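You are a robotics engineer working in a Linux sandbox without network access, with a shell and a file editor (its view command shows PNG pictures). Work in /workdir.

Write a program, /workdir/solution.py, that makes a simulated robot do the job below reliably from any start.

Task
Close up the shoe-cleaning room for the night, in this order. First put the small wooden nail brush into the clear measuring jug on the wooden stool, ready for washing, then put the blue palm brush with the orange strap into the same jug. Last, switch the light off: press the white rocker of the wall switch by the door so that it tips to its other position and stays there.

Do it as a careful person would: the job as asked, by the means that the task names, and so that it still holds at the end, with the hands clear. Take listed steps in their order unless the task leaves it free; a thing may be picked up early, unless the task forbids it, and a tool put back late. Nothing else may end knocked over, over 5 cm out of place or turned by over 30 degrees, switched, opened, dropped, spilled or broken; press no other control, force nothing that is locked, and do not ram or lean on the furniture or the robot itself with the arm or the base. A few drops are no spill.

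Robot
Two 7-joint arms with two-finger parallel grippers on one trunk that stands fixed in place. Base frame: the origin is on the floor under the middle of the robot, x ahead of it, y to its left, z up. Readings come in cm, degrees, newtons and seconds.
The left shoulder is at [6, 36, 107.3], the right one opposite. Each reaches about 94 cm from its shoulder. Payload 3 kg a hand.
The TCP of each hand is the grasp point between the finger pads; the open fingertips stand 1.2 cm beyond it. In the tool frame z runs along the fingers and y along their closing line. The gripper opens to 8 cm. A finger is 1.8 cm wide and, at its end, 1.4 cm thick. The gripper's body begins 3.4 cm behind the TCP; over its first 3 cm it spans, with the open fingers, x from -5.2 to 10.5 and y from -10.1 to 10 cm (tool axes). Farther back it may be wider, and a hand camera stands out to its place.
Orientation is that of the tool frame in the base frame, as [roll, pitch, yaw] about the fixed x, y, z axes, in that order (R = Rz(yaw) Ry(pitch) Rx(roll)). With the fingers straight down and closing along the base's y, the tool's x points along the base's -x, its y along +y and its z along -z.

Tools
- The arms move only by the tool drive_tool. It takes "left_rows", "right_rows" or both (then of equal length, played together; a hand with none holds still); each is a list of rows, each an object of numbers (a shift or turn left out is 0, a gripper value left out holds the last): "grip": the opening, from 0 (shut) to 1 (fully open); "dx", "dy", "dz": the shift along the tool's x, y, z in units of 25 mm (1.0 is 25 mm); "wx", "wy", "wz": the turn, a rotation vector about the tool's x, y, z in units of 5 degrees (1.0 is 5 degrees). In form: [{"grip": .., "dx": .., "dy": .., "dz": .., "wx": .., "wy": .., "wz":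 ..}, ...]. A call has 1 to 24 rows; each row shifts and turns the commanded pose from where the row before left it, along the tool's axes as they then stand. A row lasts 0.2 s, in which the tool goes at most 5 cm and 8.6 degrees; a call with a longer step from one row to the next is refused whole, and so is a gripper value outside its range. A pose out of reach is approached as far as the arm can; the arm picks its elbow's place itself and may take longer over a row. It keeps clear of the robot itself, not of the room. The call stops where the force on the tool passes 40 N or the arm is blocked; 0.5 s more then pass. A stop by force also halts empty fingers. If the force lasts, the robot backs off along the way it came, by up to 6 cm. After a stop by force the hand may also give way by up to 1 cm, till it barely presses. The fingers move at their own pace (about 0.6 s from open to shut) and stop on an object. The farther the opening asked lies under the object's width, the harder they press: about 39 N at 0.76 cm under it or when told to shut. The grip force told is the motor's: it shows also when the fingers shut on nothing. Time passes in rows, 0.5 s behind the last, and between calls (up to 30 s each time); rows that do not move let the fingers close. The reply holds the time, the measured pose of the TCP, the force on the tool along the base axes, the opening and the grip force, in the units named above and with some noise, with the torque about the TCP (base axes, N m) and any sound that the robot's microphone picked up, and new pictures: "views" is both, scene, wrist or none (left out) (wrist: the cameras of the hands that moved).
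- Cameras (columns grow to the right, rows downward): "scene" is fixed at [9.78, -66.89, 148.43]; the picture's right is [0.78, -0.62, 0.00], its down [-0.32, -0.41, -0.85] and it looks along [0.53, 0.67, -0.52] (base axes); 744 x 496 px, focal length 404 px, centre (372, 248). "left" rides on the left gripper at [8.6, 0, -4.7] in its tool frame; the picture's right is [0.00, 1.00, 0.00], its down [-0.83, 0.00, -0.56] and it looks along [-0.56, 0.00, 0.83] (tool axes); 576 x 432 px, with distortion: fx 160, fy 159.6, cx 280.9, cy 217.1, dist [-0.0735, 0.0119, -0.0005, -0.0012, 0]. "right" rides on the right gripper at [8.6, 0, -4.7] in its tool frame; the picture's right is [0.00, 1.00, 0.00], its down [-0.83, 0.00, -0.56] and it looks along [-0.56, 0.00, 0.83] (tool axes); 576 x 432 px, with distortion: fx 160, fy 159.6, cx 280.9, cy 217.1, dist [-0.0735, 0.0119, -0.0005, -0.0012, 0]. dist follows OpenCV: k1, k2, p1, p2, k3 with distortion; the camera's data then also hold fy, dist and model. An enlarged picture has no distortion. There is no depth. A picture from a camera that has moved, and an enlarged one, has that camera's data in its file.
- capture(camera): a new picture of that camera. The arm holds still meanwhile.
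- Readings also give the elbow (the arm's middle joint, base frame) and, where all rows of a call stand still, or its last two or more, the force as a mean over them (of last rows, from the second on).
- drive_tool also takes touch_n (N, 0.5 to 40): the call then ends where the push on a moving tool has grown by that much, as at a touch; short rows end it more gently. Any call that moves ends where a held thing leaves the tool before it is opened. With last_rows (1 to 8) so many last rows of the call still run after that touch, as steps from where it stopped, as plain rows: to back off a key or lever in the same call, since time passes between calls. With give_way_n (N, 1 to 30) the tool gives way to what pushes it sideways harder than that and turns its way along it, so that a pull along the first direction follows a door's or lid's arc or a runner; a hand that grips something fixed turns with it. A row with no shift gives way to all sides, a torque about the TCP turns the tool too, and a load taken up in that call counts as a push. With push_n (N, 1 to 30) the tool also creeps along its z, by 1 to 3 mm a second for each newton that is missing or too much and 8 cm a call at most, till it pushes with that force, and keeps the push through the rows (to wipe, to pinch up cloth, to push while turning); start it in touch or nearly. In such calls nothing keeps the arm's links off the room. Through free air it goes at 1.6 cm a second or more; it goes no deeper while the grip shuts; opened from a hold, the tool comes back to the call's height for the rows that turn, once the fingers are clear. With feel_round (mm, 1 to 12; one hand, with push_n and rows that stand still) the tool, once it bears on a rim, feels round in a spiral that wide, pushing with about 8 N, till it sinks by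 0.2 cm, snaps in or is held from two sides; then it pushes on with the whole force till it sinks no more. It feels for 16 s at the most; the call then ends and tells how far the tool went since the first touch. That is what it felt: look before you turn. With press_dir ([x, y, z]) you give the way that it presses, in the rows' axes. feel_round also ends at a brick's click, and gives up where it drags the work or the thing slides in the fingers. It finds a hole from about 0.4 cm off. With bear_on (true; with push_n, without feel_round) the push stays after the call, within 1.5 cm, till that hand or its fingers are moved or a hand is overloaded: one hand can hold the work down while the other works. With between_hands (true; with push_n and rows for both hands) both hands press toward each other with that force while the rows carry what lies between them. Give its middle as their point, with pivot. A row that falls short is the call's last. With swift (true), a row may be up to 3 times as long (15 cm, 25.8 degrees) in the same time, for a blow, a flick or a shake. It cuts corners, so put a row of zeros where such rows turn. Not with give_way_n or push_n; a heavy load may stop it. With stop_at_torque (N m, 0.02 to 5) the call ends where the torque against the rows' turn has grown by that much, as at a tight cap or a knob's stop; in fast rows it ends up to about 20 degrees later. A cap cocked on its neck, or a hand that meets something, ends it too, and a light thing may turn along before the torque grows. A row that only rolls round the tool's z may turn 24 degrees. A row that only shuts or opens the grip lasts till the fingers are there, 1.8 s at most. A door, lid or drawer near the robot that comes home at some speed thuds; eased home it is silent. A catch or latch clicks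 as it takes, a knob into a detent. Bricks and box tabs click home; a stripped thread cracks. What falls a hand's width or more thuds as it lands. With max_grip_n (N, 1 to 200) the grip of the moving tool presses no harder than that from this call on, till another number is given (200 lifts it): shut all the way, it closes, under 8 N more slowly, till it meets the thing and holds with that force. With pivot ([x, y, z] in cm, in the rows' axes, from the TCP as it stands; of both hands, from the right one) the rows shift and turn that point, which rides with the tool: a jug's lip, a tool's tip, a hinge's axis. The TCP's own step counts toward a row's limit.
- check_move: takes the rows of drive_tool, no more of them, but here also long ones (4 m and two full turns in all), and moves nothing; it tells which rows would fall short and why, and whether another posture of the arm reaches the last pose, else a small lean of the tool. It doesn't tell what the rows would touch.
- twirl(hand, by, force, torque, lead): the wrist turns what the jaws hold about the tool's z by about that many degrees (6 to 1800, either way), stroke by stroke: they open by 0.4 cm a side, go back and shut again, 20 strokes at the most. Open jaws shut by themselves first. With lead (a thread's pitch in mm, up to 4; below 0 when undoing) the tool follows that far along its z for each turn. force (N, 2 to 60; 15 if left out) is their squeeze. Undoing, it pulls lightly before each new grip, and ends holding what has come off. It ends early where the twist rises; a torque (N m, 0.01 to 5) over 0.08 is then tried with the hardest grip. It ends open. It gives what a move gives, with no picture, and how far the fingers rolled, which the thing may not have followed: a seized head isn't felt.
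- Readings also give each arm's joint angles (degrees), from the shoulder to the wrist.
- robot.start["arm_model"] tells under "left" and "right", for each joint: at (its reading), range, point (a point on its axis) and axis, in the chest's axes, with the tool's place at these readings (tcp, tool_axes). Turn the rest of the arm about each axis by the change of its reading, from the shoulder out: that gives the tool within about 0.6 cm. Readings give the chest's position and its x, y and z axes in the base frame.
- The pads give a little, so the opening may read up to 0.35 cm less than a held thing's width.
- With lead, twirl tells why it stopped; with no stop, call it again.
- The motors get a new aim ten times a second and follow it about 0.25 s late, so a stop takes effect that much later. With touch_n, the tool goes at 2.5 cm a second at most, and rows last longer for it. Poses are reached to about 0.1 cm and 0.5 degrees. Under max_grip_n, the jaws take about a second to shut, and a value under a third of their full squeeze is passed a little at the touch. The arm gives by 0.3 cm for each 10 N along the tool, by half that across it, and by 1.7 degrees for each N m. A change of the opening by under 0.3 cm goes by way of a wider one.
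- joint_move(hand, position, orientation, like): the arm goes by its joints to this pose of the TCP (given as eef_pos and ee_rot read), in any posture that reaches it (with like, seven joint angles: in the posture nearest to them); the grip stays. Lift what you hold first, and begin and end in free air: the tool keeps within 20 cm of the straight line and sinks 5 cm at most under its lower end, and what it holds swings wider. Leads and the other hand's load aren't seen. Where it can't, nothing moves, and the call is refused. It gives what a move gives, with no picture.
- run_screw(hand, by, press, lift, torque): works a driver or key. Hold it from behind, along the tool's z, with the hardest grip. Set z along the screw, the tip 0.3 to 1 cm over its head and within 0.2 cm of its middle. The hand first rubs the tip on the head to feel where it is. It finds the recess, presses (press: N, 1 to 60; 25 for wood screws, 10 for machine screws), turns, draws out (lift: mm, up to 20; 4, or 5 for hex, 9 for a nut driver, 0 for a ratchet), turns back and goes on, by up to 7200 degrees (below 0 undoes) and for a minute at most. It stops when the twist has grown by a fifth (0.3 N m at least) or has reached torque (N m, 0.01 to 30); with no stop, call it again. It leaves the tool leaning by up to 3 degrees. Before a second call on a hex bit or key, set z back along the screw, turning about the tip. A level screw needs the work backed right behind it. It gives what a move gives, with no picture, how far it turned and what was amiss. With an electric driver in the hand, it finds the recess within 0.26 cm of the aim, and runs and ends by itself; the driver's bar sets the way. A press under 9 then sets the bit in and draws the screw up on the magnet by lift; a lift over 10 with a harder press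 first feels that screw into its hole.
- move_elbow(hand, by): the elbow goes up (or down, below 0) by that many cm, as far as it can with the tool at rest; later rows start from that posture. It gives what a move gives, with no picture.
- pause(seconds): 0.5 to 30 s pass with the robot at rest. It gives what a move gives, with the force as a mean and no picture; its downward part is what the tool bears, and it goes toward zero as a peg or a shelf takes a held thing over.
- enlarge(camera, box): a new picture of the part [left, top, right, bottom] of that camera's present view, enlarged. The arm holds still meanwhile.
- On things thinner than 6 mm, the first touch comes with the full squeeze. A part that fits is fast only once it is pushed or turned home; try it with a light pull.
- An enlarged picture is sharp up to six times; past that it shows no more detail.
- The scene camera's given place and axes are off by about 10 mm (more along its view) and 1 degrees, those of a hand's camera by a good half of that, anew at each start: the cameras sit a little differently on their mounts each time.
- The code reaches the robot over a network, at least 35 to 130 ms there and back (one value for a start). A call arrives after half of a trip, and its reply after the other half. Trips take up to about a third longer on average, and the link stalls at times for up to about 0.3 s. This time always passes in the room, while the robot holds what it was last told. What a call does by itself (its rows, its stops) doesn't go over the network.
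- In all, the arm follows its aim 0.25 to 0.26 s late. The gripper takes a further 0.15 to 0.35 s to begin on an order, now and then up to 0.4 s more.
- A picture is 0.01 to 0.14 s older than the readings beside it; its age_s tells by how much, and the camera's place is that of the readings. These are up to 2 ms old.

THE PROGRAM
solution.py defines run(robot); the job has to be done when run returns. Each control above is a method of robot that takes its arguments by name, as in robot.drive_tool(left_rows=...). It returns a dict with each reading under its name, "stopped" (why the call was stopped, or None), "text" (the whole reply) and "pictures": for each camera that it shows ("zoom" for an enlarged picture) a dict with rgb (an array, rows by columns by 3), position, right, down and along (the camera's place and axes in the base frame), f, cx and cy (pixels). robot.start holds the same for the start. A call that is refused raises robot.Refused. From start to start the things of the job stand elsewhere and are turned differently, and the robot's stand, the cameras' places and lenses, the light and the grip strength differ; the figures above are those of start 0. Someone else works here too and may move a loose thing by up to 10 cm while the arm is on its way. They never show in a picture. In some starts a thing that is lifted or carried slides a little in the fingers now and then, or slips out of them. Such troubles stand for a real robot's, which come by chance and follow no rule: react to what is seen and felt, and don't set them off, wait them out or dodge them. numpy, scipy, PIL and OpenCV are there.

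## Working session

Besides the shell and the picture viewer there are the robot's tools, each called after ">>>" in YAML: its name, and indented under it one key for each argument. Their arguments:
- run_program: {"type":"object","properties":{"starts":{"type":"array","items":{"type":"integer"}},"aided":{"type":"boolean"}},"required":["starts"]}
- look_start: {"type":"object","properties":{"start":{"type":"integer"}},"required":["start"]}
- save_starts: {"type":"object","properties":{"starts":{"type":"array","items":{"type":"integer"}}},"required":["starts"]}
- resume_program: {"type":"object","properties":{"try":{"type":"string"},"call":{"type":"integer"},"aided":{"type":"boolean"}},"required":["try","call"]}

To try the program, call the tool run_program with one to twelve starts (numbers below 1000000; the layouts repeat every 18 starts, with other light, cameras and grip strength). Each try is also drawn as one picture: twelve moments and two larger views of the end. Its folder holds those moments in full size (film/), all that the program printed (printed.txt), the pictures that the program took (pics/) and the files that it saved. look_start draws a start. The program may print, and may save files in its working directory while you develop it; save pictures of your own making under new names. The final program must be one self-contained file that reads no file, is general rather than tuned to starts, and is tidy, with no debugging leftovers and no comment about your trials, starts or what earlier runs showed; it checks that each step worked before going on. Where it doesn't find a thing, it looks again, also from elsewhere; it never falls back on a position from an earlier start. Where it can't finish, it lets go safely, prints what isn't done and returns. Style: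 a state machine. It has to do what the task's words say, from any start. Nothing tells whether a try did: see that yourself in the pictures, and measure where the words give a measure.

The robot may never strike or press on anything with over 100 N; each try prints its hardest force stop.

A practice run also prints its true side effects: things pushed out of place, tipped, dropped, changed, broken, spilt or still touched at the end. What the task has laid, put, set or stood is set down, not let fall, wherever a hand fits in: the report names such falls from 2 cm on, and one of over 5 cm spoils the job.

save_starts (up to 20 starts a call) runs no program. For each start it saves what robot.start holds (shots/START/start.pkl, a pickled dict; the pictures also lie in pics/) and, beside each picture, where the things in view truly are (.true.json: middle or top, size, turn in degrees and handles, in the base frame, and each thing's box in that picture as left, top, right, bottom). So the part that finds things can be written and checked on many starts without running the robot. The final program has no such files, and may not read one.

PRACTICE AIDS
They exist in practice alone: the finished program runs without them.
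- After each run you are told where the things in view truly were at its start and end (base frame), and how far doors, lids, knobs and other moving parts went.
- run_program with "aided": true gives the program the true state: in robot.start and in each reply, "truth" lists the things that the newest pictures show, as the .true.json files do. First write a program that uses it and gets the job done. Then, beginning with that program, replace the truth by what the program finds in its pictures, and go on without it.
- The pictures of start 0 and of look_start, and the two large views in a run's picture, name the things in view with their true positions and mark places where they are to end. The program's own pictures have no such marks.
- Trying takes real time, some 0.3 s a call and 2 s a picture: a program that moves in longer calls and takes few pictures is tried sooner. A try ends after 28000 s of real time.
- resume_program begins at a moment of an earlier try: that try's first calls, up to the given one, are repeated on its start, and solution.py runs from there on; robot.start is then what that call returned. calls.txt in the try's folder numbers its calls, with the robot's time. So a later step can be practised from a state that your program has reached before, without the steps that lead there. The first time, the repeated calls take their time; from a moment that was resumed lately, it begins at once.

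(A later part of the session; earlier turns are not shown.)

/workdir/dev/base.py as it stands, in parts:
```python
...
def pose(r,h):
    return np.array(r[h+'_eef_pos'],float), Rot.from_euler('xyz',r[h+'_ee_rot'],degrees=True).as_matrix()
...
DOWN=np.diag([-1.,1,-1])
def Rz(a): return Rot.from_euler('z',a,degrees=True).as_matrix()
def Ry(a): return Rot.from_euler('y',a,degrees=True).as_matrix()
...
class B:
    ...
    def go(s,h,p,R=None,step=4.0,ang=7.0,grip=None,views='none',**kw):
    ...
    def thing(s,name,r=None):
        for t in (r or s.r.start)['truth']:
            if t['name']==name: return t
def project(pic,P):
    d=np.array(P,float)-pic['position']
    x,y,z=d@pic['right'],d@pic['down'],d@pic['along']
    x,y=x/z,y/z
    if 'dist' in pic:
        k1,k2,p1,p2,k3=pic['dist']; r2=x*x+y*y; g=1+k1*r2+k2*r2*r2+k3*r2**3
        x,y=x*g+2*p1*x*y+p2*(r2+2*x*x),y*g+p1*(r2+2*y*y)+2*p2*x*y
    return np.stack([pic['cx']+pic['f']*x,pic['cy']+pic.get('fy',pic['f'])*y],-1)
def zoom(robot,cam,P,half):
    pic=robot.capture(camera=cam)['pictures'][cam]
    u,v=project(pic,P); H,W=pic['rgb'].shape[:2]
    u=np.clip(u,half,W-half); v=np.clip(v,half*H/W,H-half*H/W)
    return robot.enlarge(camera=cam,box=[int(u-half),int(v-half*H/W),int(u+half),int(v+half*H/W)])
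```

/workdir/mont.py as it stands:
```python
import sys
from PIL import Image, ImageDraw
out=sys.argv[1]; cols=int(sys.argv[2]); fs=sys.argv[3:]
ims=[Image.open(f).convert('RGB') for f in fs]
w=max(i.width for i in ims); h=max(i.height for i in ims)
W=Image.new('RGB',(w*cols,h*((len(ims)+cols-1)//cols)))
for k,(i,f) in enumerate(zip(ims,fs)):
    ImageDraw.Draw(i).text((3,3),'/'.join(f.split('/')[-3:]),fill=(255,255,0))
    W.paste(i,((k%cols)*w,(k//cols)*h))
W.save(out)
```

```bash
cd /workdir; head -45 runs/005_start16/printed.txt | cut -c1-900; P=runs/005_start16/pics; python3 mont.py pics/m.png 3 $(ls $P/*zoom.png) $(ls $P/*scene.png | tail -3)
```

```text
[[-2.22044605e-16  0.00000000e+00  1.00000000e+00]
 [ 0.00000000e+00  1.00000000e+00  0.00000000e+00]
 [-1.00000000e+00  0.00000000e+00 -2.22044605e-16]]
right t 4.8 at [ 58.53 -15.13 122.29] err [-0.07 -0.13 -0.01] 0.3 [-63.6, -84.9, 76.1, 130.9, 144.4, 17.3, -66.3] [0.0, -1.0, 0.4] 0.01
right t 6.7 at [ 77.55 -14.96 117.28] err [-0.05  0.04 -0.12] 0.1 [-96.9, -89.7, 82.9, 97.3, 153.5, 16.0, -63.7] [-0.4, 0.9, -0.4] 0.01
{'stopped': None, 'text': 'every row is in reach', 'every row is in reach': '', 'truth': [{'name': 'nail brush', 'centre': [53.0, -17.5, 51.7], 'size': [9.5, 3.6, 3.4], 'yaw': -89.0, 'tilt': 0, 'foot_top_z': [50.0, 53.4]}, {'name': 'measuring jug', 'centre': [69.7, 3.7, 57.2], 'size': [17.3, 12.0, 14.5], 'yaw': -96.0, 'tilt': 0, 'foot_top_z': [50.0, 64.5], 'handles': [[68.9, -4.3, 58.0]]}, {'name': 'blue palm brush', 'centre': [43.1, 10.1, 51.4], 'size': [8.2, 5.0, 2.9], 'yaw': 129.0, 'tilt': 0, 'foot_top_z': [50.0, 52.9]}, {'name': 'light switch rocker', 'centre': [83.6, -15.0, 119.3], 'handles': [[83.6, -15.0, 117.3]], 'moves': 'turns', 'axis': [0.0, -1.0, 0.0], 'pivot': [83.7, -15.0, 119.3],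 'now': 7.0, 'shut_open': [-7.0, 7.0]}], 'pictures': {}}
{'stopped': None, 'text': 'right hand would fall short: row 2, 3 (row 2: the arm is stretched; short by 58.5 cm and 0.0 degrees; another posture of the arm reaches the last pose)', 'right hand would fall short': 'row 2, 3 (row 2: the arm is stretched; short by 58.5 cm and 0.0 degrees; another posture of the arm reaches the last pose)', 'truth': [{'name': 'nail brush', 'centre': [53.0, -17.5, 51.7], 'size': [9.5, 3.6, 3.4], 'yaw': -89.0, 'tilt': 0, 'foot_top_z': [50.0, 53.4]}, {'name': 'measuring jug', 'centre': [69.7, 3.7, 57.2], 'size': [17.3, 12.0, 14.5], 'yaw': -96.0, 'tilt': 0, 'foot_top_z': [50.0, 64.5], 'handles': [[68.9, -4.3, 58.0]]}, {'name': 'blue palm brush', 'centre': [43.1, 10.1, 51.4], 'size': [8.2, 5.0, 2.9], 'yaw': 129.0, 'tilt': 0, 'foot_top_z': [50.0, 52.9]}, {'name': 'light switch rocker', 'centre': [83.6, -15.0, 119.3], 'handles': [[83.6, -15.0, 117.3]], 'moves': 'tur
right t 8.0 at [ 80.47 -14.99 121.17] err [ 0.07  0.01 -0.03] 0.51 [-102.6, -83.6, 83.6, 89.0, 144.4, 14.1, -60.3] [-1.1, -0.9, -0.1] 0.01
STOP stopped in row 17 (right hand): the force on the tool changed by as much as was asked; the commanded pose now lies on the row's line, as far along as the tool got
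right t 11.9 at [ 82.24 -14.94 121.2 ] err [-0.86  0.06  0.  ] 0.4 [-106.1, -83.5, 84.3, 84.3, 143.1, 12.9, -58.5] [0.1, -0.7, -0.1] 0.01
t: 11.9
left_eef_pos: [46.52, 13.76, 138.84]
left_ee_rot: [180.0, 0.0, 180.0]
left_wrist_force: [-0.1, -0.2, -0.4]
left_wrist_torque: [0.02, 0.01, -0.02]
left_width: 8.01
left_grip_force: 0.1
left_joint angles: [23.3, -8.5, 4.7, 80.4, 0.7, 108.1, 28.2]
left_elbow: [8.7, 34.05, 139.84]
right_eef_pos: [82.24, -14.94, 121.2]
right_ee_rot: [-161.5, 89.6, -161.5]
right_wrist_force: [0.1, -0.7, -0.1]
right_wrist_torque: [0.0, -0.01, 0.01]
right_width: 0.01
right_grip_force: 24.7
right_joint angles: [-106.1, -83.5, 84.3, 84.3, 143.1, 12.9, -58.5]
right_elbow: [22.48, -7.96, 111.59]
right joints allow a turn about the tool's z of: [220.0, -170.0]
chest position: [-0.01, 0.0, 107.31]
chest axes: [[1.0, 0.0, 0.0], [0.0, 1.0, 0.0], [0.0, 0.0, 1.0]]
heard: click
stopped in row 17 (right hand): the force on the tool changed by as much as was asked; the commanded pose now lies on the row's line, as far along as the tool got
right t 12.7 at [ 80.46 -15.   121.19] err [ 0.06  0.   -0.01] 0.3 [-102.7, -85.0, 82.7, 89.2, 146.0, 14.3, -60.1] [0.3, 0.0, 0.2] 0.01
right t 13.4 at [ 80.43 -14.86 117.43] err [0.03 0.14 0.03] 0.41 [-102.4, -90.5, 82.6, 90.3, 152.1, 14.5, -60.7] [-0.3, 0.4, -0.7] 0.01
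[80.56, -14.92, 117.41] [-0.19, -0.12, -0.02] [('stopped', None), ('t', 14.8)]
[80.71, -14.89, 117.42] [-0.12, 0.02, 0.09] [('stopped', None), ('t', 16.2)]
[80.82, -14.95, 117.4] [0.02, 0.16, 0.03] [('stopped', None), ('t', 17.6)]
[80.95, -14.9, 117.4] [-0.07, 0.07, -0.09] [('stopped', None), ('t', 18.9)]
[81.08, -14.98, 117.43] [-0.11, 0.09, 0.09] [('stopped', None), ('t', 20.3)]
[81.22, -14.91, 117.4] [-0.05, 0.08, 0.16] [('stopped', None), ('t', 21.7)]
[81.43, -14.94, 117.42] [-0.26, -0.21, 0.11] [('stopped', None), ('t', 23.1)]
[81.62, -14.91, 117.41] [-0.02, -0.16, -0.2] [('stopped', None), ('t', 24.4)]
[81.68, -14.98, 117.42] [-0.06, 0.11, -0.09] [('stopped', None), ('t', 25.8)]
[81.86, -14.92, 117.41] [-0.72, 0.62, -0.2] [('stopped', None), ('t', 27.2)]
[81.99, -14.92, 117.4] [-0.26, 0.21, 0.15] [('stopped', None), ('t', 28.6)]
```

View /workdir/pics/m.png

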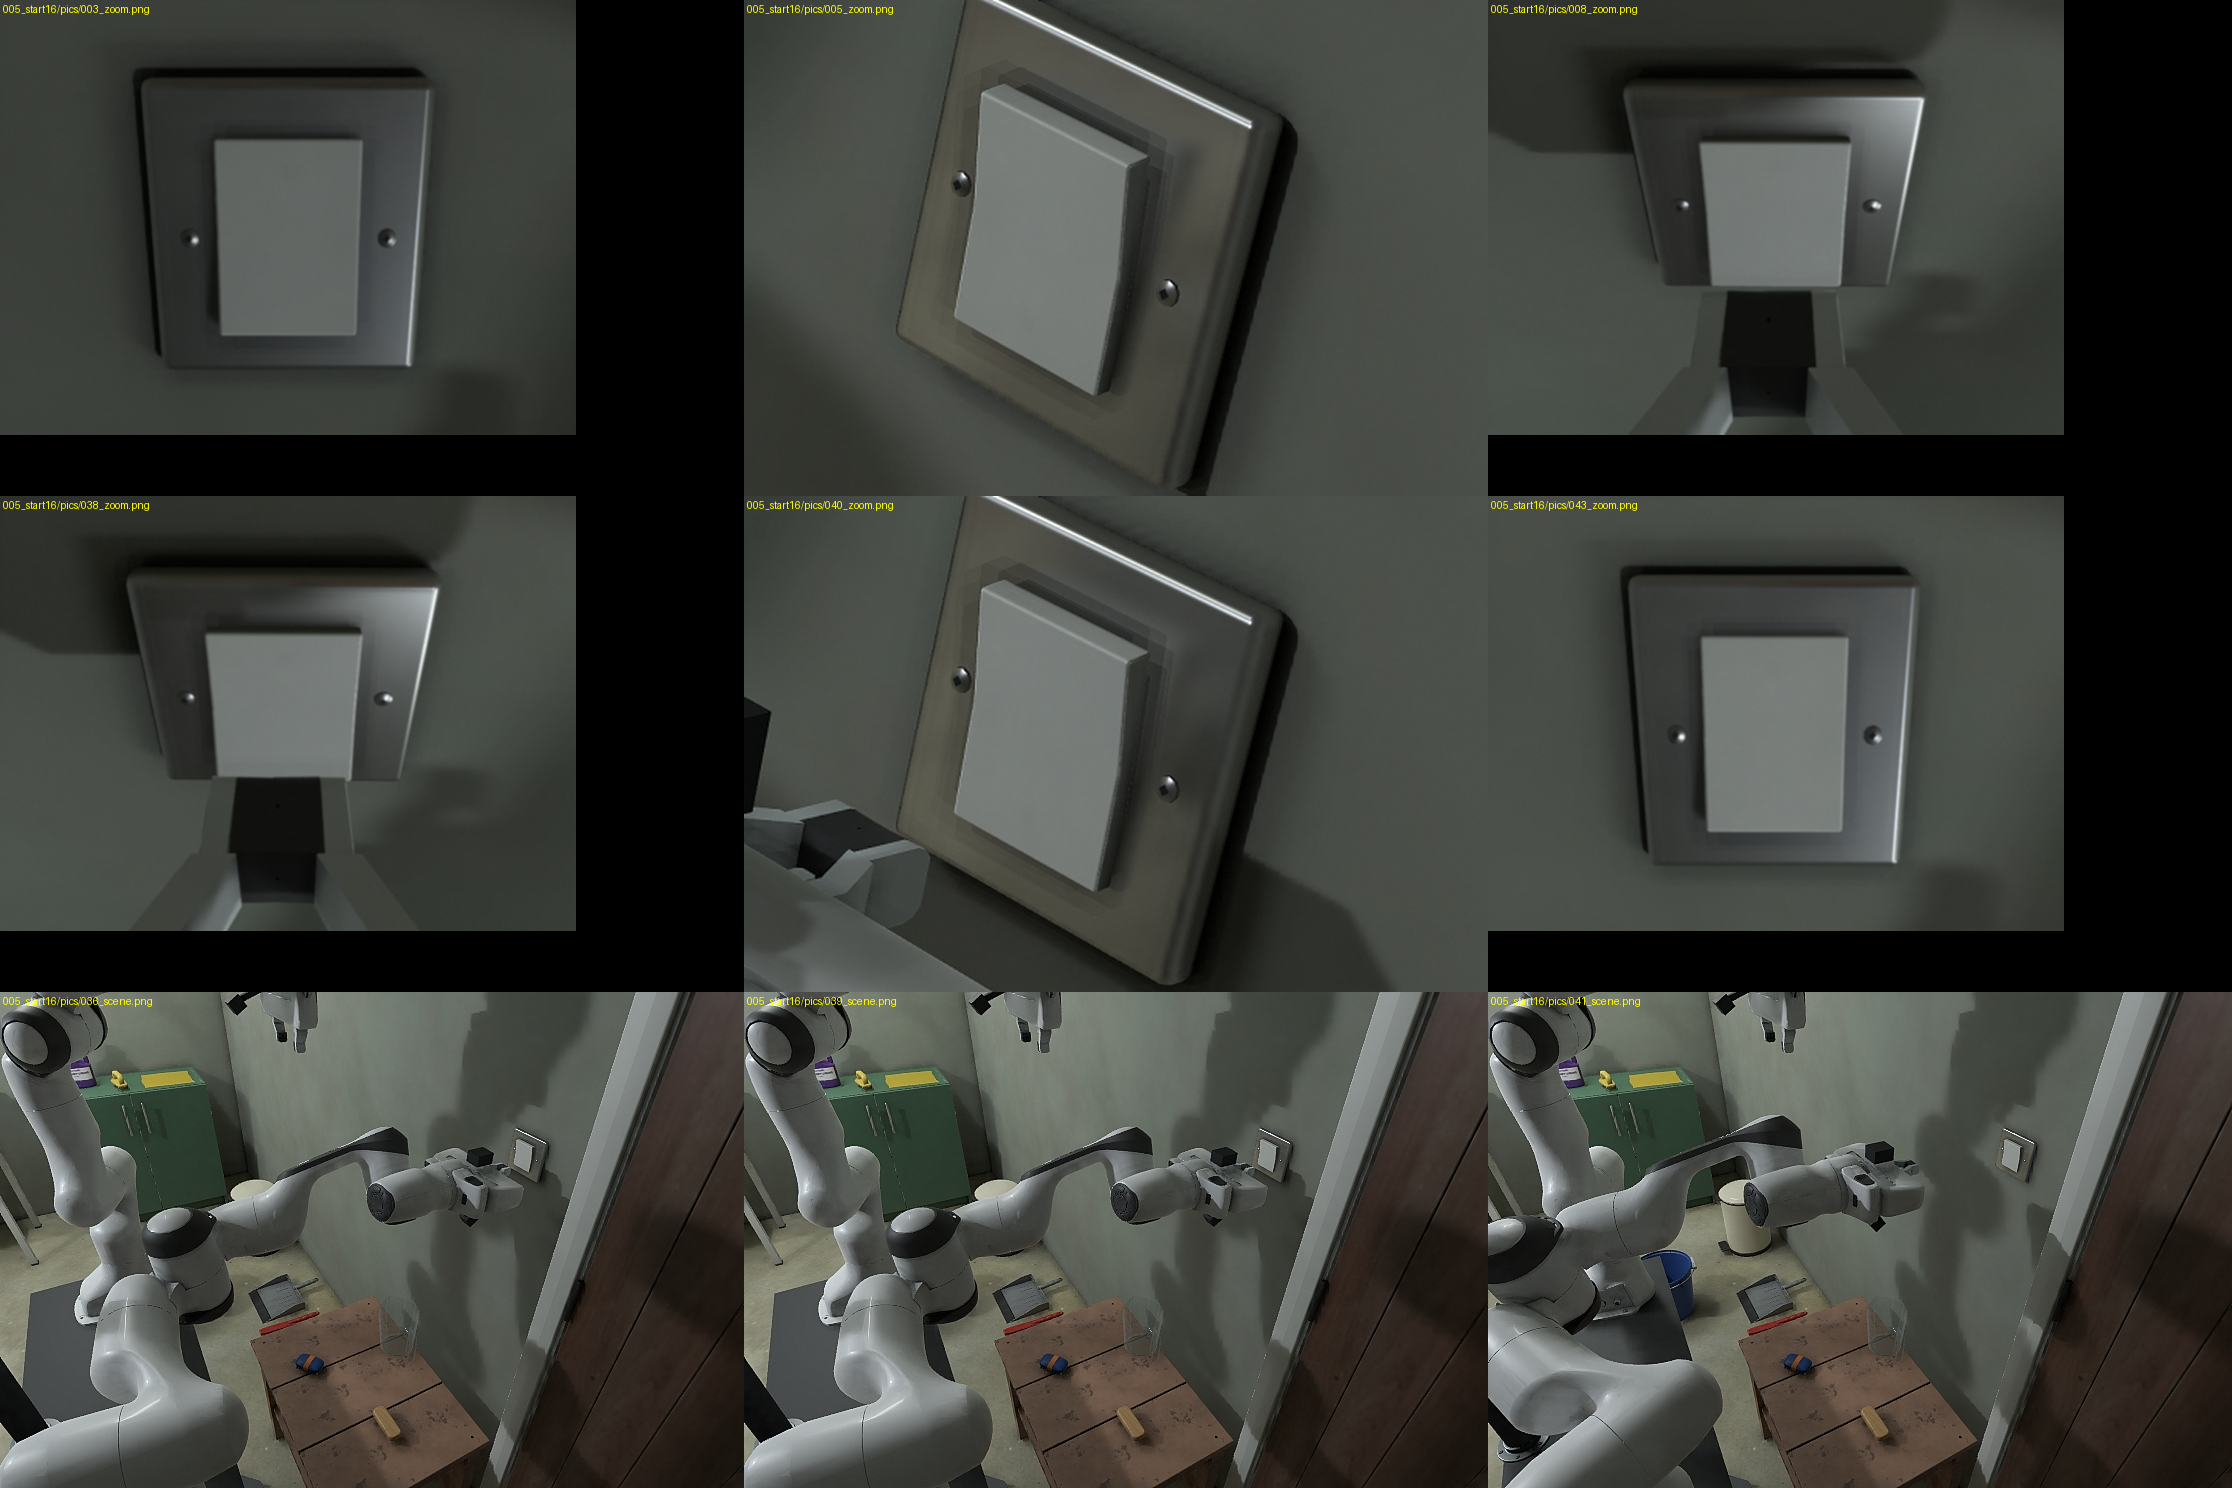

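```bash
cd /workdir; cat > dev/e4.py <<'E'
def run(robot):
    b=B(robot); h='right'
    S=robot.start['pictures']['scene']; out=[]
    P=np.array([55,-12,108.])
    v=P-S['position']; v/=np.linalg.norm(v)
    b.go('left',[45,50,135])
    z=np.array([0,0,-1.]); z-=v*(z@v); z/=np.linalg.norm(z)
    def shot(half=75):
        p,R=pose(b.last,h)
        r=zoom(robot,'scene',p-8*R[:,2],half); out.append((p,R,b.last[h+'_width'],b.last[h+'_joint angles'],r['pictures']['zoom']))
    x=-v; R=np.c_[x,np.cross(z,x),z]
    b.go(h,P,R,grip=1); shot(); 
    b.go(h,P,R@Rz(90),grip=.5); shot()
    b.go(h,P,R,grip=0); shot()
    b.go(h,P,R@Rz(-90),grip=.5); shot()
    b.go(h,P,R@Rz(-180),grip=.6); shot()
    b.go(h,P,R@Rz(-90),grip=.5)
    b.go(h,P,R@Rz(0),grip=.5)
    z=-v; x=np.array([0,0,-1.]); x-=z*(z@x); x/=np.linalg.norm(x)
    pickle.dump(out,open('hand.pkl','wb'))
E
cat dev/base.py dev/e4.py > solution.py
```

```text
(no output)
```

>>> run_program:
  starts: [1]

```text
start 1: the program ran to its end; ended at 27 s after 18 calls; force stops 0; side effects: none; picture: runs/006_start1/film.png
truly, at the start (base frame, cm): nail brush middle [48.0, -13.4, 51.7], turned 143.0 degrees; measuring jug middle [68.9, -15.1, 57.2], turned -5.0 degrees; blue palm brush middle [38.3, 20.3, 51.4], turned 110.0 degrees; light switch rocker middle [78.6, -20.0, 119.3], turned to 7.0 degrees (shut -7.0, open 7.0)
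truly, at the end (base frame, cm): nail brush middle [48.0, -13.4, 51.7], turned 143.0 degrees; measuring jug middle [68.9, -15.1, 57.2], turned -5.0 degrees; blue palm brush middle [38.3, 20.3, 51.4], turned 110.0 degrees; light switch rocker middle [78.6, -20.0, 119.3], turned to 7.0 degrees (shut -7.0, open 7.0)
truly, parts that move: light switch rocker turns from -7 (shut) to 7 (open) degrees: 7 at the start, 7 to 7 on the way, 7 at the end
left t 2.8 at [ 44.87  49.98 135.02] err [-0.13 -0.02  0.02] 0.22 [12.2, -23.0, -22.9, 98.5, -8.8, 102.7, -11.1] [0.4, -0.5, 0.1] 7.99
right t 5.5 at [ 54.9  -11.87 108.05] err [-0.1   0.13  0.05] 0.47 [13.3, 11.9, 20.7, 100.9, -19.6, 89.0, -34.4] [0.4, 0.9, 0.0] 8.01
right t 8.8 at [ 55.18 -12.11 107.95] err [ 0.18 -0.11 -0.05] 0.85 [19.0, 11.5, 13.9, 101.2, -18.2, 88.0, 55.5] [-0.5, 0.3, -0.4] 3.99
right t 12.0 at [ 54.99 -11.97 107.97] err [-0.01  0.03 -0.03] 0.52 [13.7, 11.8, 20.1, 101.1, -19.5, 88.7, -34.7] [-0.4, 0.5, -0.3] 0.0
right t 15.3 at [ 54.97 -11.97 108.02] err [-0.03  0.03  0.02] 0.25 [7.9, 12.4, 26.6, 100.9, -20.8, 89.3, -123.0] [-0.2, -0.7, -0.5] 4.02
right t 19.4 at [ 54.92 -11.83 108.  ] err [-0.08  0.17  0.  ] 0.35 [-13.1, 16.9, 51.1, 100.4, -26.9, 91.8, -208.2] [0.4, -0.1, 0.2] 4.81
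right t 23.4 at [ 55.02 -12.12 108.12] err [ 0.02 -0.12  0.12] 0.33 [-4.4, 13.8, 40.1, 101.0, -23.2, 89.9, -121.4] [0.5, 0.3, 0.4] 4.04
right t 26.6 at [ 54.99 -11.95 107.99] err [-0.01  0.05 -0.01] 0.53 [4.0, 13.0, 30.9, 100.7, -21.6, 89.7, -32.1] [-0.7, 0.6, -0.9] 4.04
```

```bash
cd /workdir; cat > dev/handview.py <<'E'
import sys; sys.path.insert(0,'dev')
from base import *
import cv2
D=pickle.load(open('runs/006_start1/hand.pkl','rb'))
ims=[]
for k,(p,R,w,q,z) in enumerate(D):
    if k==2: continue
    v=R.T@(p-z['position']); ax=1 if abs(v[0])>abs(v[1]) else 0
    # resample onto tool plane
    s=30; U,V=np.meshgrid(np.arange(-14,14,1/s),np.arange(-24,4,1/s))
    P=np.zeros(U.shape+(3,)); P[...,ax]=U; P[...,2]=V
    uv=project(z,P@R.T+p).astype(np.float32)
    im=cv2.remap(z['rgb'],uv[...,0],uv[...,1],cv2.INTER_LINEAR); im=(255*(im/255.)**.7).astype(np.uint8).copy()
    for g in range(-14,15,2):
        cv2.line(im,(int((g+14)*s),0),(int((g+14)*s),2000),(0,255,0) if g==0 else (0,120,0),1); cv2.putText(im,str(g),(int((g+14)*s),12),0,.45,(255,255,0))
    for g in range(-24,5,2):
        cv2.line(im,(0,int((g+24)*s)),(2000,int((g+24)*s)),(0,255,0) if g==0 else (0,120,0),1); cv2.putText(im,str(g),(0,int((g+24)*s)),0,.45,(255,255,0))
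    cv2.putText(im,f'axis {"xy"[ax]} w {w}',(300,820),0,.7,(255,255,0))
    ims.append(im)
cv2.imwrite('pics/m.png',np.vstack([np.hstack(ims[:2]),np.hstack(ims[2:4])])[...,::-1])
E
python3 dev/handview.py
```

```text
(no output)
```

View /workdir/pics/m.png

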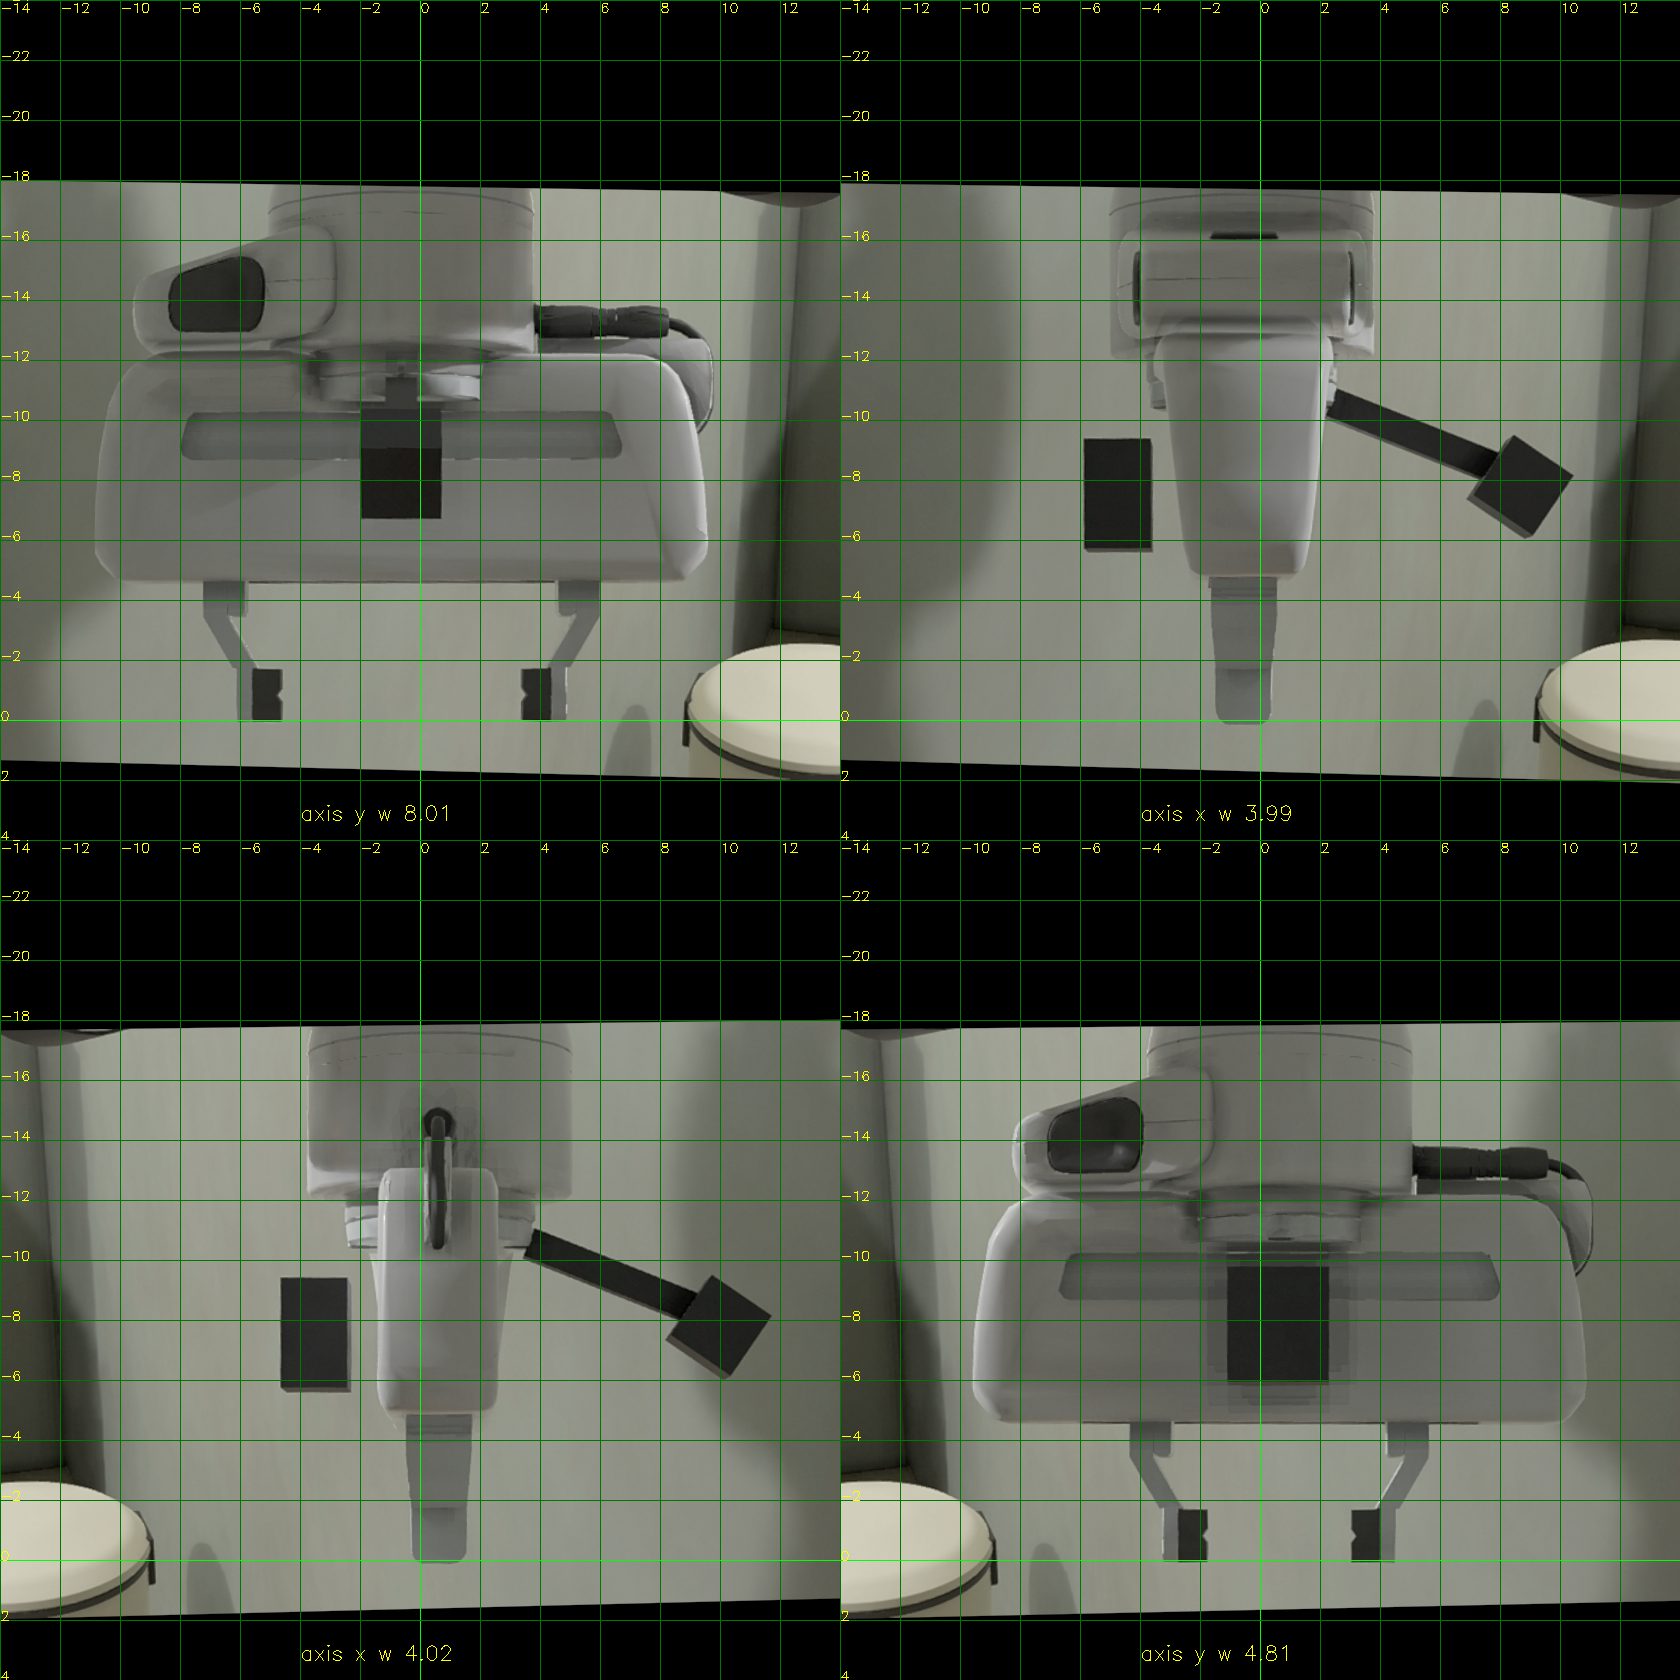

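```bash
cd /workdir; cat > dev/e5.py <<'E'
def run(robot):
    b=B(robot); out=[]; st=robot.start
    mount={}
    for h in ('left','right'):
        p,R=pose(st,h); c=st['pictures'][h]
        mount[h]=(R.T@(c['position']-p), R.T@np.c_[c['right'],c['down'],c['along']])
    def campic(cam):
        c=dict(st['pictures'][cam])
        if cam!='scene':
            p,R=pose(b.last,cam); A=R@mount[cam][1]
            c.update(position=p+R@mount[cam][0],right=A[:,0],down=A[:,1],along=A[:,2])
        return c
    def shot(cam,P,tag):
        c=campic(cam); H,W=c['rgb'].shape[:2]
        uv=project(c,P); lo=np.clip(uv.min(0),0,[W,H]); hi=np.clip(uv.max(0),0,[W,H])
        m=(lo+hi)/2; w=min(W,max(hi[0]-lo[0],(hi[1]-lo[1])*W/H,W/6)); s=np.array([w,w*H/W])/2
        m=np.clip(m,s,np.array([W,H])-s)
        try: r=robot.enlarge(camera=cam,box=[int(x) for x in (*(m-s),*(m+s))])
        except robot.Refused as e: print('refused',e); return
        out.append(dict(cam=cam,tag=tag,pic=r['pictures']['zoom'],truth=r['truth'],tool={h:pose(b.last,h) for h in mount},q={h:b.last[h+'_joint angles'] for h in mount}))
        return r
    def cube(c,hx,hy,z0,z1): return np.array([[c[0]+i*hx,c[1]+j*hy,z] for i in(-1,1) for j in(-1,1) for z in (z0,z1)])
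    jug=b.thing('measuring jug'); nb=b.thing('nail brush'); pb=b.thing('blue palm brush'); sw=np.array(b.thing('light switch rocker')['centre'])
    J=np.array(jug['centre'][:2])-2.65*np.array([np.cos(np.radians(jug['yaw'])),np.sin(np.radians(jug['yaw']))])
    S=np.array([sw[0]-31,sw[1]+14])
    ST=cube(S,27,36,50,52)
    for cam in ('scene','left','right'): shot(cam,ST,'stool0')
    for cam in ('scene','right'): shot(cam,cube(sw,6,6,sw[2]-6,sw[2]+6),'switch0')
    for h,t,sg in (('right',nb,-1),('left',pb,1)):
        p0,R0=pose(b.last,h)
        b.go(h,[S[0],S[1]+sg*10,88],Rz(-50*sg)@DOWN); shot(h,ST,'stool1')
        b.go(h,[S[0],S[1]+sg*5,88],Rz(50*sg)@DOWN@Ry(20)); shot(h,ST,'stool2')
        shot(h,cube(J,10,10,50,65),'jug2')
        b.go(h,[min(J[0],sw[0]-9),J[1],74],DOWN); shot(h,cube(J,10,10,50,65),'jug3')
        shot('scene',cube(J,10,10,50,65),'jugs')
        c=np.array(t['centre']); 
        b.go(h,[np.clip(c[0],36,sw[0]-14),c[1],72],Rz((t['yaw']+90)%180-90)@DOWN); shot(h,cube(c,7,7,50,54),'brush')
        shot(h,ST,'stool3')
        b.go(h,[50,p0[1],95],DOWN)
        b.go(h,p0,DOWN)
    h='right'
    b.go(h,sw+[-20,0,8],Ry(-45)@DOWN); shot(h,cube(sw,6,6,sw[2]-6,sw[2]+6),'switch1')
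    b.go(h,sw+[-12,0,2],Ry(-70)@DOWN); shot(h,cube(sw,6,6,sw[2]-6,sw[2]+6),'switch2')
    pickle.dump(dict(start=st,shots=out),open('data.pkl','wb'))
E
cat dev/base.py dev/e5.py > solution.py
```

```text
(no output)
```

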